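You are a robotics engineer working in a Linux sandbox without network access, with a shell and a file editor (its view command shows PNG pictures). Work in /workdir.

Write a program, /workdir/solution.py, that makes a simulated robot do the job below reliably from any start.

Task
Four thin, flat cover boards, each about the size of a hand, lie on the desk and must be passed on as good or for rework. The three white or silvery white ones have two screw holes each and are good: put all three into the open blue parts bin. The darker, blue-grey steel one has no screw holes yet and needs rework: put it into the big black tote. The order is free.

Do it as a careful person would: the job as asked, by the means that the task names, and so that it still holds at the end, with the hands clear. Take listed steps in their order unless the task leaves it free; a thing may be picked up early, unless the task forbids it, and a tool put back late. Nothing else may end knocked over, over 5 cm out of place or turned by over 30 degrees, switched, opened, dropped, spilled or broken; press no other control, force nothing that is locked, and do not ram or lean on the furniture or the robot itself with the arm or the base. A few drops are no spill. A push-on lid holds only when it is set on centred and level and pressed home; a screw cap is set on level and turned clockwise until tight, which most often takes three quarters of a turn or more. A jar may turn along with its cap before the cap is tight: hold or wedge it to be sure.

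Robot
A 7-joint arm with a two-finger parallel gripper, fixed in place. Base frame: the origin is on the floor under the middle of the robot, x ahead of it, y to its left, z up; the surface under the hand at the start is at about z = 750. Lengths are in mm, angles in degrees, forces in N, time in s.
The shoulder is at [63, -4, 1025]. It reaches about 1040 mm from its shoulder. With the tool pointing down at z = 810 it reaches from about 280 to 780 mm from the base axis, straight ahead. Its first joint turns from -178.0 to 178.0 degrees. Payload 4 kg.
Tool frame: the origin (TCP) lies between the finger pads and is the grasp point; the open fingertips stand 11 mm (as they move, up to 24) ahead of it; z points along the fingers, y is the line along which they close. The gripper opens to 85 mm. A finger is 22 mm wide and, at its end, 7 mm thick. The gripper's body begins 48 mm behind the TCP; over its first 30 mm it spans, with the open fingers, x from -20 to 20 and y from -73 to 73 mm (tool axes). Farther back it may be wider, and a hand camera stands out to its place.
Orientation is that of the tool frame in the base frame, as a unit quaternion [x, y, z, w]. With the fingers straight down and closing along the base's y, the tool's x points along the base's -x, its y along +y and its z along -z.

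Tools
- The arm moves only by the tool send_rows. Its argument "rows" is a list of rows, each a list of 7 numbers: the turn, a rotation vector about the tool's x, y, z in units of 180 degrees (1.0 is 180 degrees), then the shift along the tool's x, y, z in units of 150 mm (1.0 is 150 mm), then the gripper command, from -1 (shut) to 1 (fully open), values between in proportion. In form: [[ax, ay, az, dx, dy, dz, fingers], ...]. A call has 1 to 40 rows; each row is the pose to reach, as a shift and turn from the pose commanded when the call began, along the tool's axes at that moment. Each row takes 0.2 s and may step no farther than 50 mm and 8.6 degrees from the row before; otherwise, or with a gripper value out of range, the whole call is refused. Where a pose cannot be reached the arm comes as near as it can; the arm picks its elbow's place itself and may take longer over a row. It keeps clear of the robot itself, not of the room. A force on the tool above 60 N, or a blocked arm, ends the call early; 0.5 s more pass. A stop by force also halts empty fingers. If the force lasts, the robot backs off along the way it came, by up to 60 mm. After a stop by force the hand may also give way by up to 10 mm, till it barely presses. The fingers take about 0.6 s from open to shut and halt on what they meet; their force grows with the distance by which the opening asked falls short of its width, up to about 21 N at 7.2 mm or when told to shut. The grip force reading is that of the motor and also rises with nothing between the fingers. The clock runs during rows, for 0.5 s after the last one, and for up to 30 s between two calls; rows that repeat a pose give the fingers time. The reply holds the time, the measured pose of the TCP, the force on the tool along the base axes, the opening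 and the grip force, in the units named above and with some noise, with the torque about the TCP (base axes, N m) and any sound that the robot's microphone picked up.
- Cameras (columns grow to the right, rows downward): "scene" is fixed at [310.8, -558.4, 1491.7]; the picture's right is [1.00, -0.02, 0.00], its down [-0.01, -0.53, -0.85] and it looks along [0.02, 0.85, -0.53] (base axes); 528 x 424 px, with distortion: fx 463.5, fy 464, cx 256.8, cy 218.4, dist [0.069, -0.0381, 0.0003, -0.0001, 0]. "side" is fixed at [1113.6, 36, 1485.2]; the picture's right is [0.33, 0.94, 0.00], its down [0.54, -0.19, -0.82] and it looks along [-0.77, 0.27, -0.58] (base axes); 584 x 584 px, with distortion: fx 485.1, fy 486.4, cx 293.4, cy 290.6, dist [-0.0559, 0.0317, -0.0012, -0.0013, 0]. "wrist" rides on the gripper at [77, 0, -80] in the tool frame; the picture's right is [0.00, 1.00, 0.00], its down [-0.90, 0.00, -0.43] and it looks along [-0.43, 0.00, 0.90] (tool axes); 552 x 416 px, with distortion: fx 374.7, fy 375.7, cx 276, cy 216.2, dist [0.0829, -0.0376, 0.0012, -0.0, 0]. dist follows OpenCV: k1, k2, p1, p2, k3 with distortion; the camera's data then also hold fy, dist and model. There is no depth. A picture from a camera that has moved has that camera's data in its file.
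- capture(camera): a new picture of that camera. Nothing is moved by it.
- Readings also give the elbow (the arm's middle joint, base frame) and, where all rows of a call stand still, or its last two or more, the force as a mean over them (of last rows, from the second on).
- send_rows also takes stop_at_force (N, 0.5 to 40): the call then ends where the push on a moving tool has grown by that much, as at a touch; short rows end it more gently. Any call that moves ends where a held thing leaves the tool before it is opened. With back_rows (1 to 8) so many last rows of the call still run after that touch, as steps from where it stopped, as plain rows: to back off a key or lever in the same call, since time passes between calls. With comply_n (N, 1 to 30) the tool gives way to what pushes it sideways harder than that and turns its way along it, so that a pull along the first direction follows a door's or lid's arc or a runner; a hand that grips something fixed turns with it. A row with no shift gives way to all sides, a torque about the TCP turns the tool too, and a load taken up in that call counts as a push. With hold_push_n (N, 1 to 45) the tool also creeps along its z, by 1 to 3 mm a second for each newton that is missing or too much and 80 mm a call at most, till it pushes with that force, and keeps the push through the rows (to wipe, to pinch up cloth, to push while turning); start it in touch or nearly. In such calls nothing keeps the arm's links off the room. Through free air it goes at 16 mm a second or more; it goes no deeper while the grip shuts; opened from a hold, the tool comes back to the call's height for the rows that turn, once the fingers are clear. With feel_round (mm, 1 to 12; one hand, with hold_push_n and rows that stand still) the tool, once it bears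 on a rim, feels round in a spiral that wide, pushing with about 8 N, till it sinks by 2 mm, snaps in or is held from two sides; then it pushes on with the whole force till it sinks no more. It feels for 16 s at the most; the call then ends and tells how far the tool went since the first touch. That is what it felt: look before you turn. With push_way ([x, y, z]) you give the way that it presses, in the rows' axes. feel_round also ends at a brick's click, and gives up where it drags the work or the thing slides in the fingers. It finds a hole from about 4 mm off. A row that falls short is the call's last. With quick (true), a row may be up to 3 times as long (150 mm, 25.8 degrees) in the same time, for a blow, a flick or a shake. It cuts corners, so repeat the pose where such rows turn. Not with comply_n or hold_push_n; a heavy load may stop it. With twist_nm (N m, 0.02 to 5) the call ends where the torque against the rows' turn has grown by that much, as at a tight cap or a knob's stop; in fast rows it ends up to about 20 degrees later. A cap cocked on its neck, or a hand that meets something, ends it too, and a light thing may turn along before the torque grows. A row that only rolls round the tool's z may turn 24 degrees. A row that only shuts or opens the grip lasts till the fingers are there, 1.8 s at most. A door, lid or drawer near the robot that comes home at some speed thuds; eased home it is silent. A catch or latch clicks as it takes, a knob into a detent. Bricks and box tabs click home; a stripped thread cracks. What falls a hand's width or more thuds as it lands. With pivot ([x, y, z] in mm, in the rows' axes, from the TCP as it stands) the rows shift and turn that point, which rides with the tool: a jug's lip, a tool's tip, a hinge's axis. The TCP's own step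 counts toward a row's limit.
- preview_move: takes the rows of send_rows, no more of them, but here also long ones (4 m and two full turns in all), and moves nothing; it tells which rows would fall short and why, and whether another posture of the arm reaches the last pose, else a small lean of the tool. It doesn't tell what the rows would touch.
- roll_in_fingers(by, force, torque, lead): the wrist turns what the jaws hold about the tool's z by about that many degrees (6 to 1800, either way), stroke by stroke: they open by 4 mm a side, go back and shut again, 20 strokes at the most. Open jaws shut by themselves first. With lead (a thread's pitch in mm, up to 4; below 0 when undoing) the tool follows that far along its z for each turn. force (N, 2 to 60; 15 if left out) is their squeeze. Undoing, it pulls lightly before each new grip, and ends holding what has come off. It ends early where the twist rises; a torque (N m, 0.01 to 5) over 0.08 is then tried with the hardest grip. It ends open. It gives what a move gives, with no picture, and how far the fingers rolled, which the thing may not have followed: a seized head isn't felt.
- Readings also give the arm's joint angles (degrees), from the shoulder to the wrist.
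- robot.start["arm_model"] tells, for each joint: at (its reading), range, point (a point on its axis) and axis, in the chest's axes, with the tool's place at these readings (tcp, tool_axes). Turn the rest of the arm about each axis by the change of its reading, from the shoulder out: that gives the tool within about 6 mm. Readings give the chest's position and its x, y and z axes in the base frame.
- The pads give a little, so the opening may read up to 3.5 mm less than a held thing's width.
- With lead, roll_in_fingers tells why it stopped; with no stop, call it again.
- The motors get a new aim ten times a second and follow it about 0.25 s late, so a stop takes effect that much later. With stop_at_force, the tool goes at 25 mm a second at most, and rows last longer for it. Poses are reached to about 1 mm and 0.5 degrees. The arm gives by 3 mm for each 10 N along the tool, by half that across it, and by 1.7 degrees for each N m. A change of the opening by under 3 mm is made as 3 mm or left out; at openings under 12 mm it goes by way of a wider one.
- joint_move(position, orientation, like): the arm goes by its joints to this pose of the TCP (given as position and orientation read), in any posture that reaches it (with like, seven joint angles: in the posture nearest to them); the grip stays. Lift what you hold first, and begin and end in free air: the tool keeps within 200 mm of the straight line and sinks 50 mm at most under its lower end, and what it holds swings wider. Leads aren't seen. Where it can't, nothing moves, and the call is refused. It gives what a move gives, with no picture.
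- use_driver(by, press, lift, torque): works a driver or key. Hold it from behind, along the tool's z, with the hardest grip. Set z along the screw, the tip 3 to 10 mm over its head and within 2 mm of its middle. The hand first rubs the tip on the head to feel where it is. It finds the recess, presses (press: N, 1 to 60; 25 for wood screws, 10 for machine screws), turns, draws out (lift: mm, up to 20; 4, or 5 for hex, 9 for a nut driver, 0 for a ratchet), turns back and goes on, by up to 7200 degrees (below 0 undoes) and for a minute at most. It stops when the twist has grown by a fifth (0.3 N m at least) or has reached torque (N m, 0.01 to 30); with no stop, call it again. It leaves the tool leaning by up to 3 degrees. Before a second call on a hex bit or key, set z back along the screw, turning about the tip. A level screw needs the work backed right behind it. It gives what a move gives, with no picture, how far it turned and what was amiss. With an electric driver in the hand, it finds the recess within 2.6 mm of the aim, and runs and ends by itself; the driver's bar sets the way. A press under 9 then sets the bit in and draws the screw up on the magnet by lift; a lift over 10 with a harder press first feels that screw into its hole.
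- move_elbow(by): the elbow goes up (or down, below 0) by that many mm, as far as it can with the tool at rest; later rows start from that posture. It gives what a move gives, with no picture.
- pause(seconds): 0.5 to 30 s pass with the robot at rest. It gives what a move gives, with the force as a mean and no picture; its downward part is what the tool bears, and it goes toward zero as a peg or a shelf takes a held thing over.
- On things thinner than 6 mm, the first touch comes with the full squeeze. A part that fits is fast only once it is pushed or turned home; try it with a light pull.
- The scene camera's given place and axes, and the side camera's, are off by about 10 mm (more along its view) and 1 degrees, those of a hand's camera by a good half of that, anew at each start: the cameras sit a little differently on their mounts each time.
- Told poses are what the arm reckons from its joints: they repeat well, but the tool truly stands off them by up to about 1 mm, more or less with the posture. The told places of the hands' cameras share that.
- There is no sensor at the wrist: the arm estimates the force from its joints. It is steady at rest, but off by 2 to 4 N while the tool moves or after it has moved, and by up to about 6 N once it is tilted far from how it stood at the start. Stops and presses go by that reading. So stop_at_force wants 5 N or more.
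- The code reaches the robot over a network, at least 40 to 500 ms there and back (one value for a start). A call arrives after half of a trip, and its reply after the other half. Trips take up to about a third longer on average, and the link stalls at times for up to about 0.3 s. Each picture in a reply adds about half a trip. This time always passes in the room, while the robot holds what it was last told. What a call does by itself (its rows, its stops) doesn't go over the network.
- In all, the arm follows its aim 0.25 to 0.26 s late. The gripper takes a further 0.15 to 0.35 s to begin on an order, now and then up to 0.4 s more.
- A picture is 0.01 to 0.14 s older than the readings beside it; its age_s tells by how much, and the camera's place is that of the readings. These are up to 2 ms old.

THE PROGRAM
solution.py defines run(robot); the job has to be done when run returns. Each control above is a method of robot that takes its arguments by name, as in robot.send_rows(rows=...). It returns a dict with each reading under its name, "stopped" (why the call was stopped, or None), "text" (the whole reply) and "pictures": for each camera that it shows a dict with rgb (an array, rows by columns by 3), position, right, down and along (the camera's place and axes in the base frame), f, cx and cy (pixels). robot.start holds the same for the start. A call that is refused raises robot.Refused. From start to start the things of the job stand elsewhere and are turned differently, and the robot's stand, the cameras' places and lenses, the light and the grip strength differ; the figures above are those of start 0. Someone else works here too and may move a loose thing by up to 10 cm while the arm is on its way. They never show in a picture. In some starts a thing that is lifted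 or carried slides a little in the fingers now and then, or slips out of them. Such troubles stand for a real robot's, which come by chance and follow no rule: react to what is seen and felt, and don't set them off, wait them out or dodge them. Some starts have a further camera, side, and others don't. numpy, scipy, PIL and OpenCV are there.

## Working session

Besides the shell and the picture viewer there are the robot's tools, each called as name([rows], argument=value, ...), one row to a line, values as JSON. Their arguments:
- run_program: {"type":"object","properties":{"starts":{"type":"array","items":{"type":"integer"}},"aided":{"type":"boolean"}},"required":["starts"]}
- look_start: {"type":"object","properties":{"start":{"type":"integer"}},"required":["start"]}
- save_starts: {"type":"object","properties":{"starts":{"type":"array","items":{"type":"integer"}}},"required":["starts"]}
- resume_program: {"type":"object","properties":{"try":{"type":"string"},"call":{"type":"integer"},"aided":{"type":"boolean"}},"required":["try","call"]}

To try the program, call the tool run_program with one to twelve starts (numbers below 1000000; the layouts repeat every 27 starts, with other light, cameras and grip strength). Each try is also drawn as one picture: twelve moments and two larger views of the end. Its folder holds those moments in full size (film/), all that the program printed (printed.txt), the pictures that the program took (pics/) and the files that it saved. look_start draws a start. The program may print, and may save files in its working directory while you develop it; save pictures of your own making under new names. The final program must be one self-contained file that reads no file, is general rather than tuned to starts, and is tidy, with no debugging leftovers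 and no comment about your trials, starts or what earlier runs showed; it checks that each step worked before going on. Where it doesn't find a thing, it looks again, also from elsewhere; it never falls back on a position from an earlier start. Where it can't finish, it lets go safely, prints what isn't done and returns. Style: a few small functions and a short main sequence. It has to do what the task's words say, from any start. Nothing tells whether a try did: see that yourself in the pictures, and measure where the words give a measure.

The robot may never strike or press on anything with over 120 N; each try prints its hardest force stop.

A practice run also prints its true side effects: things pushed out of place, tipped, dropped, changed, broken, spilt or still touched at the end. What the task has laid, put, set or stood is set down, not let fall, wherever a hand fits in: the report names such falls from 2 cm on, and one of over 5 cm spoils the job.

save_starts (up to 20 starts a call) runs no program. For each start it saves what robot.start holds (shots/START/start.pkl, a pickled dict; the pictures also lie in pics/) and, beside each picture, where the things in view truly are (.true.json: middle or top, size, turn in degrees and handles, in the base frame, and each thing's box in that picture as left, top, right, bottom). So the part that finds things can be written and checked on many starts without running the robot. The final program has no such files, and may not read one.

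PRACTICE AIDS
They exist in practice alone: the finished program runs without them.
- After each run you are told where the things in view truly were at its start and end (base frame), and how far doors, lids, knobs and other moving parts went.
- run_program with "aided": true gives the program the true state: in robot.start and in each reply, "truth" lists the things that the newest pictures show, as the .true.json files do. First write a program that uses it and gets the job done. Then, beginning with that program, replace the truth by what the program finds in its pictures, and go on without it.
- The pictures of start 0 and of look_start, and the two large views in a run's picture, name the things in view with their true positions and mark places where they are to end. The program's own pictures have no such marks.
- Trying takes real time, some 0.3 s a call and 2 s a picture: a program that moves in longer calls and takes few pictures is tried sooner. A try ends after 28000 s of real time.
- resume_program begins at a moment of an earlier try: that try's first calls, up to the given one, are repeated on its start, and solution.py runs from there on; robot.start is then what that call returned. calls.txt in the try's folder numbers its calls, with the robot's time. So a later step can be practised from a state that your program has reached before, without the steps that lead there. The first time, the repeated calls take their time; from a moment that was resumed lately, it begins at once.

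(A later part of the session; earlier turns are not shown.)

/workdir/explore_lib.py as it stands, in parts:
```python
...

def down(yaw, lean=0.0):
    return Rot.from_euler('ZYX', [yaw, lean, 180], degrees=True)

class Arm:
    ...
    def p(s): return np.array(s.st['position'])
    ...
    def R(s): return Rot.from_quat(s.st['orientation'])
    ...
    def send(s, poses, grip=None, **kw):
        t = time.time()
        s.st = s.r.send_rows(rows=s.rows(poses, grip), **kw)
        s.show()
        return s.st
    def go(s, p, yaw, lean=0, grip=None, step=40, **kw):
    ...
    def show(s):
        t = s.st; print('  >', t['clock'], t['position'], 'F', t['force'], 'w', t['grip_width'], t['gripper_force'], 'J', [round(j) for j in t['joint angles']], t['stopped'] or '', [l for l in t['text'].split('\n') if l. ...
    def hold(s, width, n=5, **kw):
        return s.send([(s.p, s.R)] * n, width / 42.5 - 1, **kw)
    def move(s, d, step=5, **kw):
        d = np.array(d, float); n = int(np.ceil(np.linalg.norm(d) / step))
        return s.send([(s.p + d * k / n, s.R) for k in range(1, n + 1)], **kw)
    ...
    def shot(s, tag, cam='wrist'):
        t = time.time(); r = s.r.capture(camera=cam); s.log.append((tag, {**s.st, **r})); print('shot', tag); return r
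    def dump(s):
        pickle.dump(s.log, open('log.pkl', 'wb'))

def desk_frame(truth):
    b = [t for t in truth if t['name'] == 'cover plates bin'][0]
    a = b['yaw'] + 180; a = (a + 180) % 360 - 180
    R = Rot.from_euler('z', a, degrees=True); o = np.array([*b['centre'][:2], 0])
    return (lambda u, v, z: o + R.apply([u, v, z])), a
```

View /workdir/v/log.jpg

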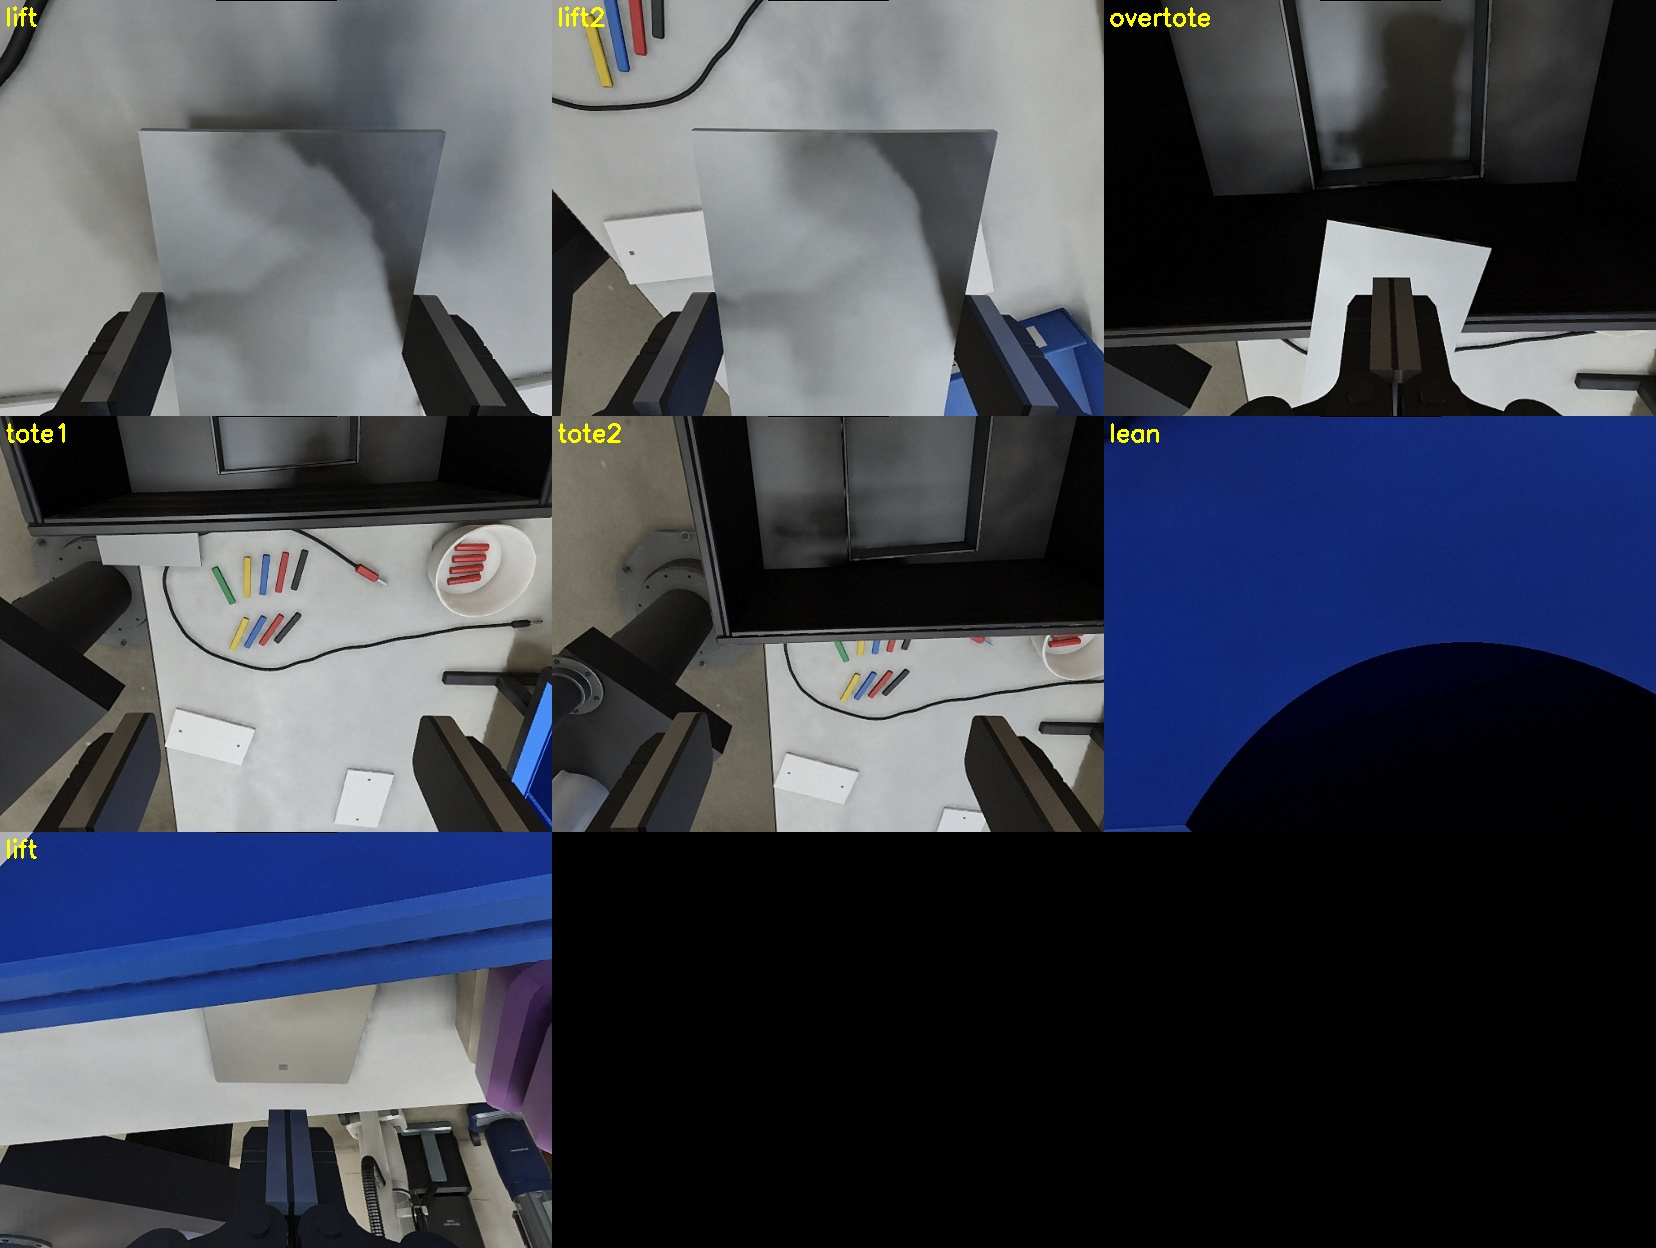

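```bash
cd /workdir; sed -i 's/^def down(yaw, lean=0.0):/QUIET = False\ndef down(yaw, lean=0.0):/; s/^            s.show()/            s.show()/' explore_lib.py; python3 - <<'E'
s=open('explore_lib.py').read()
s=s.replace("        s.show()\n","        if not QUIET: s.show()\n")
open('explore_lib.py','w').write(s)
E
cat explore_lib.py > solution.py; cat >> solution.py <<'E'
QUIET = True
def run(robot):
    a = Arm(robot); T = robot.start['truth']
    D, A = desk_frame(T)
    o = D(0, 0, 0); V = D(0, 1, 0) - o
    def find(name, near):
        r = a.shot('x'); return min([t for t in r['truth'] if t['name'] == name], key=lambda t: np.linalg.norm(np.array(t['centre'][:2]) - near[:2]))
    try:
        a.go(D(-200, 280, 1150), A + 135); a.shot('s1')
        a.go(D(-90, 300, 1100), A + 90); a.shot('s2')
        a.go(D(-160, 300, 1100), A); a.shot('s3')
        for name in ('steel blank plate', 'blank cover plate'):
            t = max([t for t in T if t['name'] == name], key=lambda t: (np.array(t['centre']) - o) @ V)
            for cyc in range(3):
                c = np.array([*t['centre'][:2], 0]); y = t['yaw'] + (0 if 'steel' in name else 90)
                y = A + 90 + (y - A - 90 + 90) % 180 - 90
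                a.go(c + [0, 0, 900], y, grip=80 / 42.5 - 1)
                t = find(name, c); c = np.array([*t['centre'][:2], 0]); y += (t['yaw'] + (0 if 'steel' in name else 90) - y + 90) % 180 - 90
                a.go(c + [0, 0, 790], y); a.go(c + [0, 0, 772], y)
                a.move([0, 0, -20], step=2, stop_at_force=6); z = a.p[2]
                a.move([0, 0, 2], step=2); a.hold(0)
                print(name, cyc, 'touch', z, 'w', a.st['grip_width'], a.st['gripper_force'], a.st['force'], 't', a.st['clock'])
                for q in (c + [0, 0, 800], c + [0, 0, 880], D(-60, 330, 830), D(-160, 450, 830), D(-60, 330, 830), D(-160, 450, 830), c + [0, 0, 790]):
                    a.go(q, y)
                    if a.st['stopped'] or a.st['grip_width'] < 60: print('LOST going to', q.round()); a.show(); break
                else:
                    t = find(name, a.p); print('   kept; rel', (np.array(t['centre']) - a.p).round(1), t['tilt'], a.st['grip_width'], a.st['force'])
                    a.move([0, 0, -40], step=3, stop_at_force=6); print('   set', a.p[2]); a.hold(78)
                a.go(a.p * [1, 1, 0] + [0, 0, 930], y, grip=80 / 42.5 - 1); t = find(name, a.p)
                if t['tilt'] or t['centre'][2] > 753: break
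    finally:
        a.dump()
E
```

```text
(no output)
```

run_program(starts=[7,12,13,16,20,48], aided=true)

```text
start 7: the program ran to its end; ended at 187 s after 120 calls; force stops 0; side effects: none; picture: runs/007_start7/film.png
truly, at the start (base frame, mm): blank cover plate middle [467.0, 414.0, 752.0], turned -136.0 degrees; cover plates bin middle [760.0, 265.0, 795.0], turned -135.0 degrees; steel blank plate middle [508.0, 575.0, 751.0], turned -46.0 degrees; black storage tote middle [110.0, 739.0, 835.0], turned -132.0 degrees; blank cover plate middle [594.0, 424.0, 752.0], turned -135.0 degrees; blank cover plate middle [453.0, 264.0, 752.0], turned -113.0 degrees; heat shrink sleeve middle [221.0, 550.0, 752.0], turned -43.0 degrees; heat shrink sleeve middle [276.0, 506.0, 752.0], turned -69.0 degrees; heat shrink sleeve middle [233.0, 566.0, 752.0], turned -47.0 degrees
truly, at the end (base frame, mm): blank cover plate middle [469.0, 414.0, 752.0], turned -136.0 degrees; cover plates bin middle [760.0, 265.0, 795.0], turned -135.0 degrees; steel blank plate middle [509.0, 573.0, 751.0], turned -46.0 degrees; black storage tote middle [110.0, 739.0, 835.0], turned -132.0 degrees; blank cover plate middle [594.0, 424.0, 752.0], turned -135.0 degrees; blank cover plate middle [453.0, 264.0, 752.0], turned -113.0 degrees; purple cordless drill chuck middle [590.0, 185.0, 943.0], turned to -0.0 degrees (shut 0.0, open 360.0); heat shrink sleeve middle [300.0, 539.0, 752.0], turned -77.0 degrees; heat shrink sleeve middle [288.0, 523.0, 752.0], turned -73.0 degrees; heat shrink sleeve middle [312.0, 555.0, 752.0], turned -81.0 degrees; heat shrink sleeve middle [276.0, 506.0, 752.0], turned -69.0 degrees; black test lead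 middle [301.0, 580.0, 752.0]; camera monitor middle [769.0, 493.0, 1000.0], turned -45.0 degrees; heat shrink sleeve middle [245.0, 583.0, 752.0], turned -51.0 degrees; heat shrink sleeve middle [233.0, 566.0, 752.0], turned -47.0 degrees; heat shrink sleeve middle [257.0, 599.0, 752.0], turned -55.0 degrees
truly, parts that move: purple cordless drill chuck turns from 0 (shut) to 360 (open) degrees: -0 at the start, -0 to -0 on the way, -0 at the end; purple cordless drill direction switch turns from -20 (shut) to 20 (open) degrees: 20 at the start, 20 to 20 on the way, 20 at the end; purple cordless drill trigger slides from 0 (shut) to 8 (open) mm: -0 at the start, -0 to -0 on the way, -0 at the end
shot s1
shot s2
shot s3
shot x
steel blank plate 0 touch 766.1 w 70.0 27.6 [1.5, 1.7, 2.1] t 21.5
shot x
   kept; rel [  0.4  -0.9 -15.6] 0 70.0 [0.6, 0.8, -2.3]
   set 766.6
shot x
shot x
steel blank plate 1 touch 761.8 w 70.0 27.5 [0.3, -0.4, 2.2] t 52.5
shot x
   kept; rel [  0.2   0.2 -14.6] 0 70.0 [-0.6, -1.2, -2.2]
   set 766.7
shot x
shot x
steel blank plate 2 touch 763.6 w 70.0 27.3 [0.2, -0.7, 0.7] t 83.3
shot x
   kept; rel [  0.5  -0.5 -14.8] 0 70.0 [-0.4, -0.6, -1.6]
   set 766.7
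shot x
shot x
blank cover plate 0 touch 763.7 w 70.0 27.9 [0.8, -1.9, 3.1] t 115.9
shot x
   kept; rel [  0.3  -0.7 -13.9] 0 70.0 [-2.2, -1.3, -0.9]
   set 766.9
shot x
shot x
blank cover plate 1 touch 763.5 w 70.0 27.7 [-0.8, 0.6, 3.3] t 142.3
shot x
   kept; rel [ -0.3   0.  -14.4] 0 70.0 [-0.5, -1.2, -0.7]
   set 766.8
shot x
shot x
blank cover plate 2 touch 763.5 w 70.0 27.6 [-0.2, -0.7, 3.2] t 169.0
shot x
   kept; rel [  0.4  -0.4 -14.3] 0 70.0 [-0.5, -0.1, -1.0]
   set 766.8
shot x

start 12: the program ran to its end; ended at 107 s after 76 calls; force stops 0; side effects: none; picture: runs/007_start12/film.png
truly, at the start (base frame, mm): blank cover plate middle [396.0, 438.0, 752.0], turned -9.0 degrees; cover plates bin middle [760.0, 265.0, 795.0], turned -135.0 degrees; steel blank plate middle [488.0, 530.0, 751.0], turned -45.0 degrees; black storage tote middle [110.0, 739.0, 835.0], turned -132.0 degrees; blank cover plate middle [615.0, 413.0, 752.0], turned -14.0 degrees; blank cover plate middle [520.0, 235.0, 752.0], turned -73.0 degrees; purple cordless drill chuck middle [590.0, 185.0, 943.0], turned to -0.0 degrees (shut 0.0, open 360.0)
truly, at the end (base frame, mm): blank cover plate middle [477.0, 454.0, 754.0], turned -8.0 degrees; cover plates bin middle [760.0, 265.0, 795.0], turned -135.0 degrees; steel blank plate middle [523.0, 550.0, 751.0], turned -45.0 degrees; black storage tote middle [110.0, 739.0, 835.0], turned -132.0 degrees; blank cover plate middle [615.0, 413.0, 752.0], turned -14.0 degrees; blank cover plate middle [520.0, 235.0, 752.0], turned -73.0 degrees; heat shrink sleeve middle [312.0, 555.0, 752.0], turned -81.0 degrees; heat shrink sleeve middle [300.0, 539.0, 752.0], turned -77.0 degrees; heat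 shrink sleeve middle [288.0, 523.0, 752.0], turned -73.0 degrees; heat shrink sleeve middle [276.0, 506.0, 752.0], turned -69.0 degrees; black test lead middle [301.0, 580.0, 752.0]; purple cordless drill chuck middle [590.0, 185.0, 943.0], turned to -0.0 degrees (shut 0.0, open 360.0); camera monitor middle [769.0, 493.0, 1000.0], turned -45.0 degrees; test lead probe middle [331.0, 670.0, 753.0], turned 15.0 degrees; heat shrink sleeve middle [269.0, 615.0, 752.0], turned -59.0 degrees; heat shrink sleeve middle [257.0, 599.0, 752.0], turned -55.0 degrees
truly, parts that move: purple cordless drill chuck turns from 0 (shut) to 360 (open) degrees: -0 at the start, -0 to -0 on the way, -0 at the end; purple cordless drill direction switch turns from -20 (shut) to 20 (open) degrees: 20 at the start, 20 to 20 on the way, 20 at the end; purple cordless drill trigger slides from 0 (shut) to 8 (open) mm: -0 at the start, -0 to -0 on the way, -0 at the end
shot s1
shot s2
shot s3
shot x
steel blank plate 0 touch 763.1 w 69.9 37.0 [-0.5, 0.9, 2.9] t 19.0
shot x
   kept; rel [  0.7   0.8 -14.9] 0 69.9 [-0.6, -1.6, -2.6]
   set 766.7
shot x
shot x
steel blank plate 1 touch 765.5 w 0.0 26.6 [1.1, -0.1, 13.2] t 46.5
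LOST going to [489. 531. 800.]
  > 47.6 [486.5, 527.9, 788.3] F [-1.6, -1.1, 0.7] w 0.0 29.2 J [53, 66, 6, 42, -5, 73, 86] stopped in row 2: the held thing left the tool; the commanded pose is now the measured one ['stopped in row 2: the held thing left the tool; the commanded pose is now the measured one']
shot x
shot x
steel blank plate 2 touch 763.3 w 69.9 37.5 [-1.1, -1.6, 2.9] t 59.0
LOST going to [520. 546. 800.]
  > 60.8 [519.6, 545.3, 798.9] F [-0.1, -0.3, 0.1] w 0.0 29.7 J [51, 72, 7, 26, -6, 82, 87] stopped in row 2: the held thing left the tool; the commanded pose is now the measured one ['stopped in row 2: the held thing left the tool; the commanded pose is now the measured one']
shot x
shot x
blank cover plate 0 touch 762.9 w 69.9 36.9 [-1.3, -0.5, 2.4] t 73.5
shot x
   kept; rel [  0.    0.5 -13.9] 0 69.9 [-1.5, -1.5, 0.5]
   set 779.5
shot x
shot x
blank cover plate 1 touch 764.4 w 69.9 35.8 [-0.5, 0.1, 3.1] t 100.4
LOST going to [484. 456. 830.]
  > 104.3 [484.3, 456.2, 829.5] F [-0.8, -1.5, 0.5] w 38.1 2.9 J [54, 54, 16, 62, -14, 66, 42] stopped in row 4: the held thing left the tool; the commanded pose is now the measured one ['stopped in row 4: the held thing left the tool; the commanded pose is now the measured one']
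shot x

start 13: the program ran to its end; ended at 157 s after 111 calls; force stops 0; side effects: none; picture: runs/007_start13/film.png
truly, at the start (base frame, mm): blank cover plate middle [450.0, 88.0, 752.0], turned -93.0 degrees; cover plates bin middle [675.0, -250.0, 795.0], turned 180.0 degrees; steel blank plate middle [656.0, 108.0, 751.0], turned 152.0 degrees; black storage tote middle [550.0, 545.0, 835.0], turned -177.0 degrees; blank cover plate middle [670.0, -20.0, 752.0], turned 180.0 degrees; blank cover plate middle [532.0, -44.0, 752.0], turned -38.0 degrees; purple cordless drill chuck middle [498.0, -187.0, 943.0], turned to -0.0 degrees (shut 0.0, open 360.0); heat shrink sleeve middle [503.0, 263.0, 752.0], turned -114.0 degrees; heat shrink sleeve middle [523.0, 266.0, 752.0], turned -118.0 degrees; heat shrink sleeve middle [543.0, 269.0, 752.0], turned -122.0 degrees; heat shrink sleeve middle [563.0, 272.0, 752.0], turned -126.0 degrees
truly, at the end (base frame, mm): blank cover plate middle [449.0, 86.0, 752.0], turned -93.0 degrees; cover plates bin middle [675.0, -250.0, 795.0], turned 180.0 degrees; steel blank plate middle [751.0, 110.0, 751.0], turned 151.0 degrees; black storage tote middle [550.0, 545.0, 835.0], turned -177.0 degrees; blank cover plate middle [670.0, -20.0, 752.0], turned 180.0 degrees; blank cover plate middle [532.0, -44.0, 752.0], turned -38.0 degrees; heat shrink sleeve middle [503.0, 263.0, 752.0], turned -114.0 degrees; heat shrink sleeve middle [523.0, 266.0, 752.0], turned -118.0 degrees; heat shrink sleeve middle [543.0, 269.0, 752.0], turned -122.0 degrees; purple cordless drill chuck middle [498.0, -187.0, 943.0], turned to -0.0 degrees (shut 0.0, open 360.0); heat shrink sleeve middle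 [563.0, 272.0, 752.0], turned -126.0 degrees; black test lead middle [573.0, 297.0, 752.0]; heat shrink sleeve middle [495.0, 333.0, 752.0], turned -88.0 degrees; heat shrink sleeve middle [515.0, 336.0, 752.0], turned -92.0 degrees; heat shrink sleeve middle [535.0, 339.0, 752.0], turned -96.0 degrees; heat shrink sleeve middle [555.0, 342.0, 752.0], turned -100.0 degrees
truly, parts that move: purple cordless drill chuck turns from 0 (shut) to 360 (open) degrees: -0 at the start, -0 to -0 on the way, -0 at the end; purple cordless drill direction switch turns from -20 (shut) to 20 (open) degrees: 20 at the start, 20 to 20 on the way, 20 at the end; purple cordless drill trigger slides from 0 (shut) to 8 (open) mm: -0 at the start, -0 to -0 on the way, -0 at the end
shot s1
shot s2
shot s3
shot x
steel blank plate 0 touch 763.1 w 70.0 30.4 [-2.3, -0.8, 3.5] t 19.7
shot x
   kept; rel [ -0.3  -0.4 -15. ] 0 70.0 [-0.9, 1.3, -2.9]
   set 766.5
shot x
shot x
steel blank plate 1 touch 762.4 w 0.0 24.7 [-0.1, -0.9, 14.5] t 47.2
LOST going to [657. 108. 800.]
  > 48.1 [654.2, 109.1, 790.1] F [0.6, 0.2, -0.7] w 0.0 24.6 J [-2, 57, -26, 68, 26, 60, 125]  
shot x
shot x
steel blank plate 2 touch 762.7 w 70.0 30.4 [-0.4, 1.3, 5.2] t 58.9
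shot x
   kept; rel [  0.2  -0.9 -15.4] 0 70.0 [-0.1, -0.7, -1.2]
   set 766.9
shot x
shot x
blank cover plate 0 touch 764.1 w 70.0 30.6 [1.1, 1.2, 5.8] t 89.7
shot x
   kept; rel [ -1.4   0.2 -13.9] 0 70.0 [-0.9, -1.1, -0.8]
   set 766.8
shot x
shot x
blank cover plate 1 touch 763.4 w 70.0 30.5 [-0.7, 2.4, 4.5] t 114.8
shot x
   kept; rel [ -0.5   0.3 -13.7] 0 70.0 [-0.9, 0.1, 1.1]
   set 766.7
shot x
shot x
blank cover plate 2 touch 763.4 w 70.0 30.4 [-2.0, -0.3, 3.6] t 140.1
shot x
   kept; rel [ -0.8   0.  -13.8] 0 70.0 [1.1, 2.3, -1.4]
   set 766.6
shot x

start 16: the program ran to its end; ended at 160 s after 120 calls; force stops 0; side effects: none; picture: runs/007_start16/film.png
truly, at the start (base frame, mm): blank cover plate middle [278.0, 433.0, 752.0], turned 139.0 degrees; cover plates bin middle [689.0, 265.0, 795.0], turned -135.0 degrees; steel blank plate middle [390.0, 528.0, 751.0], turned -43.0 degrees; black storage tote middle [39.0, 739.0, 835.0], turned -132.0 degrees; blank cover plate middle [477.0, 401.0, 752.0], turned 5.0 degrees; blank cover plate middle [405.0, 272.0, 752.0], turned -171.0 degrees; purple cordless drill chuck middle [519.0, 185.0, 943.0], turned to -0.0 degrees (shut 0.0, open 360.0)
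truly, at the end (base frame, mm): blank cover plate middle [278.0, 433.0, 752.0], turned 139.0 degrees; cover plates bin middle [689.0, 265.0, 795.0], turned -135.0 degrees; steel blank plate middle [393.0, 528.0, 751.0], turned -43.0 degrees; black storage tote middle [39.0, 739.0, 835.0], turned -132.0 degrees; blank cover plate middle [477.0, 401.0, 752.0], turned 5.0 degrees; blank cover plate middle [405.0, 272.0, 752.0], turned -171.0 degrees; heat shrink sleeve middle [205.0, 506.0, 752.0], turned -69.0 degrees; heat shrink sleeve middle [217.0, 523.0, 752.0], turned -73.0 degrees; heat shrink sleeve middle [229.0, 539.0, 752.0], turned -77.0 degrees; heat shrink sleeve middle [241.0, 555.0, 752.0], turned -81.0 degrees; black test lead middle [230.0, 580.0, 752.0]; heat shrink sleeve middle [150.0, 550.0, 752.0], turned -43.0 degrees; heat shrink sleeve middle [162.0, 566.0, 752.0], turned -47.0 degrees; heat shrink sleeve middle [174.0, 583.0, 752.0], turned -51.0 degrees; heat shrink sleeve middle [186.0, 599.0, 752.0], turned -55.0 degrees; heat shrink sleeve middle [198.0, 615.0, 752.0], turned -59.0 degrees
truly, parts that move: purple cordless drill chuck turns from 0 (shut) to 360 (open) degrees: -0 at the start, -0 to -0 on the way, -0 at the end; purple cordless drill direction switch turns from -20 (shut) to 20 (open) degrees: 20 at the start, 20 to 20 on the way, 20 at the end; purple cordless drill trigger slides from 0 (shut) to 8 (open) mm: -0 at the start, -0 to -0 on the way, -0 at the end
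shot s1
shot s2
shot s3
shot x
steel blank plate 0 touch 763.0 w 70.0 27.0 [0.5, 1.3, 3.4] t 17.5
shot x
   kept; rel [ -0.3   0.8 -14.8] 0 70.0 [-1.5, -0.9, -2.0]
   set 766.8
shot x
shot x
steel blank plate 1 touch 763.6 w 70.0 26.5 [-0.6, -1.4, 5.1] t 42.3
shot x
   kept; rel [ -0.2  -0.6 -14.8] 0 70.0 [1.5, 0.2, -0.3]
   set 766.6
shot x
shot x
steel blank plate 2 touch 764.4 w 70.0 27.1 [-0.8, 1.4, 4.6] t 68.2
shot x
   kept; rel [  0.1  -0.1 -14.7] 0 70.0 [-1.3, -0.1, -2.0]
   set 767.1
shot x
shot x
blank cover plate 0 touch 763.7 w 70.0 26.7 [-2.0, 2.2, 4.6] t 94.5
shot x
   kept; rel [  0.   -0.5 -13.7] 0 70.0 [0.0, 0.6, 1.6]
   set 767.1
shot x
shot x
blank cover plate 1 touch 763.2 w 70.0 26.0 [-0.5, -0.5, 5.1] t 119.0
shot x
   kept; rel [ -0.6   0.  -14.5] 0 70.0 [1.1, -0.3, 0.8]
   set 766.8
shot x
shot x
blank cover plate 2 touch 763.2 w 70.0 27.2 [-1.1, 1.0, 6.3] t 143.3
shot x
   kept; rel [ -0.9  -0.3 -14.2] 0 70.0 [0.6, -0.3, -0.2]
   set 766.7
shot x

start 20: the program ran to its end; ended at 157 s after 111 calls; force stops 1, the hardest at 60 N; side effects: none; picture: runs/007_start20/film.png
truly, at the start (base frame, mm): blank cover plate middle [278.0, 261.0, 752.0], turned 50.0 degrees; cover plates bin middle [689.0, 195.0, 795.0], turned -135.0 degrees; steel blank plate middle [358.0, 428.0, 751.0], turned 78.0 degrees; black storage tote middle [39.0, 668.0, 835.0], turned -132.0 degrees; blank cover plate middle [504.0, 385.0, 752.0], turned -40.0 degrees; blank cover plate middle [426.0, 264.0, 752.0], turned 38.0 degrees; purple cordless drill chuck middle [519.0, 114.0, 943.0], turned to -0.0 degrees (shut 0.0, open 360.0); purple cordless drill direction switch middle [602.0, 45.0, 975.0], turned to 20.0 degrees (shut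 -20.0, open 20.0); purple cordless drill middle [585.0, 60.0, 883.0], turned -130.0 degrees; camera monitor middle [698.0, 423.0, 1000.0], turned -45.0 degrees
truly, at the end (base frame, mm): blank cover plate middle [275.0, 317.0, 752.0], turned 49.0 degrees; cover plates bin middle [689.0, 195.0, 795.0], turned -135.0 degrees; steel blank plate middle [360.0, 428.0, 751.0], turned 77.0 degrees; black storage tote middle [39.0, 668.0, 835.0], turned -132.0 degrees; blank cover plate middle [504.0, 385.0, 752.0], turned -40.0 degrees; blank cover plate middle [426.0, 264.0, 752.0], turned 38.0 degrees; heat shrink sleeve middle [205.0, 436.0, 752.0], turned -69.0 degrees; heat shrink sleeve middle [217.0, 452.0, 752.0], turned -73.0 degrees; heat shrink sleeve middle [229.0, 468.0, 752.0], turned -77.0 degrees; heat shrink sleeve middle [241.0, 484.0, 752.0], turned -81.0 degrees; black test lead middle [230.0, 509.0, 752.0]; heat shrink sleeve middle [150.0, 479.0, 752.0], turned -43.0 degrees; heat shrink sleeve middle [162.0, 496.0, 752.0], turned -47.0 degrees; heat shrink sleeve middle [174.0, 512.0, 752.0], turned -51.0 degrees; heat shrink sleeve middle [186.0, 528.0, 752.0], turned -55.0 degrees; heat shrink sleeve middle [198.0, 545.0, 752.0], turned -59.0 degrees
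truly, parts that move: purple cordless drill chuck turns from 0 (shut) to 360 (open) degrees: -0 at the start, -0 to -0 on the way, -0 at the end; purple cordless drill direction switch turns from -20 (shut) to 20 (open) degrees: 20 at the start, 20 to 20 on the way, 20 at the end; purple cordless drill trigger slides from 0 (shut) to 8 (open) mm: -0 at the start, -0 to -0 on the way, -0 at the end
shot s1
shot s2
shot s3
shot x
steel blank plate 0 touch 762.9 w 70.0 26.3 [-0.3, 3.0, 1.8] t 17.9
shot x
   kept; rel [ -0.5  -0.6 -15.1] 0 70.0 [-2.5, 1.4, -2.7]
   set 766.5
shot x
shot x
steel blank plate 1 touch 763.6 w 70.0 26.7 [-4.7, 2.9, 2.3] t 44.5
shot x
   kept; rel [  0.    0.4 -14.9] 0 70.0 [-0.8, 2.2, -3.4]
   set 766.5
shot x
shot x
steel blank plate 2 touch 763.9 w 70.0 26.8 [-1.8, 3.5, 3.1] t 72.4
shot x
   kept; rel [ -0.4  -0.9 -15. ] 0 70.0 [-1.6, 0.3, -1.8]
   set 766.6
shot x
shot x
blank cover plate 0 touch 768.1 w 0.0 0.0 [-1.0, 5.0, 0.3] t 99.6
LOST going to [278. 261. 800.]
  > 100.7 [277.9, 259.9, 800.1] F [-0.9, 3.4, -1.2] w 0.0 0.0 J [44, 29, -8, 126, 9, 25, 82]  ['stops so far: 1, the hardest at 60 N']
shot x
shot x
blank cover plate 1 touch 762.9 w 70.0 26.4 [-2.8, 1.3, 3.0] t 112.0
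shot x
   kept; rel [ -0.3  -0.5 -14.1] 0 70.0 [-0.8, 3.9, -1.2]
   set 766.6
shot x
shot x
blank cover plate 2 touch 763.3 w 70.0 26.4 [1.9, 2.2, 4.7] t 138.8
shot x
   kept; rel [ -0.1  -0.9 -14.2] 0 70.0 [-2.5, 3.0, -0.4]
   set 766.7
shot x

start 48: the program ran to its end; ended at 102 s after 74 calls; force stops 0; side effects: none; picture: runs/007_start48/film.png
truly, at the start (base frame, mm): blank cover plate middle [287.0, 289.0, 752.0], turned -63.0 degrees; cover plates bin middle [689.0, 195.0, 795.0], turned -135.0 degrees; steel blank plate middle [390.0, 436.0, 751.0], turned 110.0 degrees; black storage tote middle [39.0, 668.0, 835.0], turned -132.0 degrees; blank cover plate middle [530.0, 368.0, 752.0], turned -141.0 degrees; blank cover plate middle [490.0, 138.0, 752.0], turned -56.0 degrees; purple cordless drill chuck middle [519.0, 114.0, 943.0], turned to -0.0 degrees (shut 0.0, open 360.0); purple cordless drill direction switch middle [602.0, 45.0, 975.0], turned to 20.0 degrees (shut -20.0, open 20.0); purple cordless drill trigger middle [571.0, 71.0, 901.0], slid to -0.0 (shut 0.0, open 8.0); purple cordless drill middle [585.0, 60.0, 883.0], turned -130.0 degrees; drill battery pack middle [582.0, 62.0, 772.0], turned -130.0 degrees
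truly, at the end (base frame, mm): blank cover plate middle [315.0, 394.0, 756.0], turned -93.0 degrees; cover plates bin middle [689.0, 195.0, 795.0], turned -135.0 degrees; steel blank plate middle [357.0, 396.0, 751.0], turned 104.0 degrees; black storage tote middle [39.0, 668.0, 835.0], turned -132.0 degrees; blank cover plate middle [530.0, 368.0, 752.0], turned -141.0 degrees; blank cover plate middle [490.0, 138.0, 752.0], turned -56.0 degrees; heat shrink sleeve middle [241.0, 484.0, 752.0], turned -81.0 degrees; heat shrink sleeve middle [229.0, 468.0, 752.0], turned -77.0 degrees; heat shrink sleeve middle [217.0, 452.0, 752.0], turned -73.0 degrees; heat shrink sleeve middle [205.0, 436.0, 752.0], turned -69.0 degrees; black test lead middle [230.0, 509.0, 752.0]; heat shrink sleeve middle [186.0, 528.0, 752.0], turned -55.0 degrees; heat shrink sleeve middle [174.0, 512.0, 752.0], turned -51.0 degrees; heat shrink sleeve middle [198.0, 545.0, 752.0], turned -59.0 degrees; heat shrink sleeve middle [162.0, 496.0, 752.0], turned -47.0 degrees; heat shrink sleeve middle [150.0, 479.0, 752.0], turned -43.0 degrees
truly, parts that move: purple cordless drill chuck turns from 0 (shut) to 360 (open) degrees: -0 at the start, -0 to -0 on the way, -0 at the end; purple cordless drill direction switch turns from -20 (shut) to 20 (open) degrees: 20 at the start, 20 to 20 on the way, 20 at the end; purple cordless drill trigger slides from 0 (shut) to 8 (open) mm: -0 at the start, -0 to -0 on the way, -0 at the end
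shot s1
shot s2
shot s3
shot x
steel blank plate 0 touch 762.9 w 69.9 29.7 [0.0, -0.6, 2.9] t 18.7
LOST going to [390. 436. 880.]
  > 21.4 [389.8, 435.4, 879.6] F [0.1, 0.1, -0.2] w 0.0 3.1 J [47, 41, -10, 79, 8, 61, 52] stopped in row 4: the held thing left the tool; the commanded pose is now the measured one ['stopped in row 4: the held thing left the tool; the commanded pose is now the measured one']
shot x
shot x
steel blank plate 1 touch 762.9 w 69.9 29.9 [1.1, 0.8, 2.2] t 32.2
LOST going to [258. 400. 830.]
  > 37.4 [306.4, 396.2, 829.9] F [-0.3, -0.2, -0.1] w 18.5 1.6 J [50, 37, -12, 100, 10, 44, 41] stopped in row 3: the held thing left the tool; the commanded pose is now the measured one ['stopped in row 3: the held thing left the tool; the commanded pose is now the measured one']
shot x
shot x
steel blank plate 2 touch 762.7 w 69.9 29.6 [-2.0, 1.4, 3.4] t 48.7
LOST going to [347. 392. 880.]
  > 51.2 [346.5, 391.6, 879.6] F [-0.3, 0.6, -0.2] w 52.1 2.9 J [44, 34, -14, 93, 10, 54, 46] stopped in row 4: the held thing left the tool; the commanded pose is now the measured one ['heard: thud', 'stopped in row 4: the held thing left the tool; the commanded pose is now the measured one']
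shot x
shot x
blank cover plate 0 touch 762.7 w 69.9 29.6 [0.2, -0.8, 3.5] t 64.8
shot x
   kept; rel [ -1.5   0.  -14.5] 0 69.9 [0.9, -0.1, -0.3]
   set 766.8
shot x
shot x
blank cover plate 1 touch 763.1 w 69.9 29.9 [-0.6, -1.0, 4.6] t 92.5
LOST going to [413. 386. 830.]
  > 99.8 [365.0, 389.8, 830.7] F [-1.1, -0.1, 0.1] w 56.1 2.3 J [28, 46, -39, 93, 34, 54, 130] stopped in row 3: the held thing left the tool; the commanded pose is now the measured one ['stopped in row 3: the held thing left the tool; the commanded pose is now the measured one']
shot x
```

```bash
cd /workdir; cat explore_lib.py > solution.py; cat >> solution.py <<'E'
QUIET = True
def run(robot):
    a = Arm(robot); T = robot.start['truth']
    D, A = desk_frame(T)
    name = 'steel blank plate'
    def find():
        r = a.robot_shot = robot.capture(camera='wrist'); return [t for t in r['truth'] if t['name'] == name][0]
    a.go(D(-100, 330, 1000), A + 90)
    for cyc in range(3):
        t = find()
        for tr in range(3):
            c = np.array([*t['centre'][:2], 0]); y = t['yaw']; y = A + (y - A + 90) % 180 - 90
            a.go(c + [0, 0, 850], y, grip=80 / 42.5 - 1); a.go(c + [0, 0, 785], y)
            t = find()
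            if np.linalg.norm(np.array(t['centre'][:2]) - c[:2]) < 3: break
        a.move([0, 0, -30], step=3, stop_at_force=6)
        a.move([0, 0, 2], step=2); a.hold(0)
        a.move([0, 0, 12], step=6)
        a.go(D(-270, VV, 778), A); a.move([0, 0, -20], step=3, stop_at_force=6); a.hold(80); a.move([0, 0, 25], step=15)
        t = find(); print('at edge', t['centre'], t['tilt'], D(-270, VV, 0))
        a.go(D(-301, VV, 785), A); a.move([0, 0, -47], step=4, stop_at_force=6); a.hold(0); a.show()
        a.move([0, 0, 75], step=25)
        for k in range(16):
            a.go([D(-60, 350, 850), D(-160, 380, 850)][k % 2], A)
            t = find(); print('   ', a.st['clock'], 'rel', a.R.inv().apply(np.array(t['centre']) - a.p).round(1), 'tilt', t['tilt'], a.st['grip_width'], a.st['stopped'] or '')
            if a.st['grip_width'] < 60: break
        else:
            a.move([0, 0, -100], step=4, stop_at_force=6); a.hold(80)
        a.go(D(-100, 330, 950), A, grip=80 / 42.5 - 1)
        t = find()
        if t['tilt'] or t['centre'][2] > 752: break
VV = 430
E
sed -i 's/^VV = 430/VV = 200/' solution.py
```

```text
(no output)
```

run_program(starts=[48], aided=true)

```text
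start 48: the program ran to its end; ended at 67 s after 54 calls; force stops 0; side effects: none; picture: runs/008_start48/film.png
truly, at the start (base frame, mm): blank cover plate middle [287.0, 289.0, 752.0], turned -63.0 degrees; cover plates bin middle [689.0, 195.0, 795.0], turned -135.0 degrees; steel blank plate middle [390.0, 436.0, 751.0], turned 110.0 degrees; black storage tote middle [39.0, 668.0, 835.0], turned -132.0 degrees; blank cover plate middle [530.0, 368.0, 752.0], turned -141.0 degrees; blank cover plate middle [490.0, 138.0, 752.0], turned -56.0 degrees; purple cordless drill chuck middle [519.0, 114.0, 943.0], turned to -0.0 degrees (shut 0.0, open 360.0); purple cordless drill direction switch middle [602.0, 45.0, 975.0], turned to 20.0 degrees (shut -20.0, open 20.0); purple cordless drill trigger middle [571.0, 71.0, 901.0], slid to -0.0 (shut 0.0, open 8.0); purple cordless drill middle [585.0, 60.0, 883.0], turned -130.0 degrees; drill battery pack middle [582.0, 62.0, 772.0], turned -130.0 degrees
truly, at the end (base frame, mm): blank cover plate middle [287.0, 288.0, 752.0], turned -63.0 degrees; cover plates bin middle [689.0, 195.0, 795.0], turned -135.0 degrees; steel blank plate middle [327.0, 371.0, 755.0], turned 44.0 degrees; black storage tote middle [39.0, 668.0, 835.0], turned -132.0 degrees; blank cover plate middle [530.0, 368.0, 752.0], turned -141.0 degrees; blank cover plate middle [490.0, 138.0, 752.0], turned -56.0 degrees; heat shrink sleeve middle [229.0, 468.0, 752.0], turned -77.0 degrees; heat shrink sleeve middle [241.0, 484.0, 752.0], turned -81.0 degrees; heat shrink sleeve middle [217.0, 452.0, 752.0], turned -73.0 degrees; purple cordless drill chuck middle [519.0, 114.0, 943.0], turned to -0.0 degrees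 (shut 0.0, open 360.0); heat shrink sleeve middle [205.0, 436.0, 752.0], turned -69.0 degrees; black test lead middle [230.0, 509.0, 752.0]; camera monitor middle [698.0, 423.0, 1000.0], turned -45.0 degrees; heat shrink sleeve middle [174.0, 512.0, 752.0], turned -51.0 degrees; heat shrink sleeve middle [186.0, 528.0, 752.0], turned -55.0 degrees; heat shrink sleeve middle [162.0, 496.0, 752.0], turned -47.0 degrees
truly, parts that move: purple cordless drill chuck turns from 0 (shut) to 360 (open) degrees: -0 at the start, -0 to -0 on the way, -0 at the end; purple cordless drill direction switch turns from -20 (shut) to 20 (open) degrees: 20 at the start, 20 to 20 on the way, 20 at the end; purple cordless drill trigger slides from 0 (shut) to 8 (open) mm: -0 at the start, -0 to -0 on the way, -0 at the end
at edge [358.0, 145.0, 751.0] 0 [356.65981284 145.50252532   0.        ]
  > 27.2 [334.4, 123.9, 738.4] F [-0.5, -1.4, 0.4] w 69.5 29.5 J [27, 37, 3, 134, -12, 8, 33]  ['mean force: [-0.61, -0.75, 0.73]']
    31.2 rel [ 31.9  -0.2 -13.7] tilt 1 69.5 
    32.9 rel [ 32.2   0.6 -10.2] tilt 4 69.5 
    34.7 rel [ 31.5   0.1 -11.5] tilt 3 69.5 
    36.5 rel [ 32.8  -0.  -10.5] tilt 4 69.5 
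    38.2 rel [ 31.4  -0.  -10.9] tilt 4 69.5 
    40.0 rel [ 32.3   0.3 -10.6] tilt 3 69.5 
    41.8 rel [ 31.8  -0.7 -11. ] tilt 3 69.5 
    43.5 rel [ 32.4   0.3 -10.1] tilt 4 69.5 
    45.3 rel [ 32.1  -0.3 -10.9] tilt 4 69.5 
    47.1 rel [ 32.   -0.6 -11. ] tilt 4 69.5 
    48.8 rel [31.6  0.4 -7.2] tilt 8 69.5 
    50.6 rel [31.6 -0.1 -7.7] tilt 8 69.5 
    52.4 rel [31.4  0.1 -8. ] tilt 8 69.5 
    54.1 rel [32.   0.2 -7.4] tilt 8 69.5 
    55.9 rel [32.3 -0.4 -7.5] tilt 8 69.5 
    57.7 rel [32.5 -0.1 -7.9] tilt 8 69.5
```

```bash
cd /workdir; cat explore_lib.py > solution.py; cat >> solution.py <<'E'
QUIET = True
def run(robot):
    a = Arm(robot); T = robot.start['truth']
    D, A = desk_frame(T)
    o = D(0, 0, 0); V = D(0, 1, 0) - o
    def find(name, near):
        r = robot.capture(camera='wrist'); return min([t for t in r['truth'] if t['name'] == name], key=lambda t: np.linalg.norm(np.array(t['centre'][:2]) - near[:2]))
    a.go(D(-100, 330, 1000), A + 90)
    for name, offs in (('steel blank plate', (32, 20, 32)), ('blank cover plate', (32, 20))):
        t = max([t for t in T if t['name'] == name], key=lambda t: (np.array(t['centre']) - o) @ V)
        for off in offs:
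            for tr in range(3):
                c = np.array([*t['centre'][:2], 0]); y = t['yaw'] + (0 if 'steel' in name else 90)
                y = A + 45 + (y - A - 45 + 90) % 180 - 90
                g = c - off * down(y).apply([1, 0, 0])
                a.go(g + [0, 0, 850], y, grip=80 / 42.5 - 1); a.go(g + [0, 0, 785], y)
                t = find(name, c)
                if np.linalg.norm(np.array(t['centre'][:2]) - c[:2]) < 3: break
            a.move([0, 0, -30], step=3, stop_at_force=6); z = a.p[2]
            a.move([0, 0, 2], step=2); a.hold(0)
            print(name, off, 'touch', z, 'w', a.st['grip_width'], a.st['gripper_force'], 't', a.st['clock'])
            a.move([0, 0, 75], step=25); out = []
            for k in range(10):
                if a.st['grip_width'] < 60: break
                a.go([D(-60, 330, 840), D(-160, 450, 840)][k % 2] if k < 9 else g + [0, 0, 840], y)
                t = find(name, a.p); rel = a.R.inv().apply(np.array(t['centre']) - a.p); out.append(f"{rel[0]:.0f},{rel[2]:.0f}/{t['tilt']}")
            print('    ', ' '.join(out), 'LOST' if a.st['grip_width'] < 60 else 'kept')
            if a.st['grip_width'] > 60:
                a.move([0, 0, -90], step=4, stop_at_force=9); t = find(name, a.p); print('     set', a.p[2], t['tilt'], a.st['grip_width']); a.hold(78)
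            a.go(a.p * [1, 1, 0] + [0, 0, 930], y, grip=80 / 42.5 - 1); t = find(name, a.p)
            if t['tilt'] or t['centre'][2] > 753: break
E
```

```text
(no output)
```

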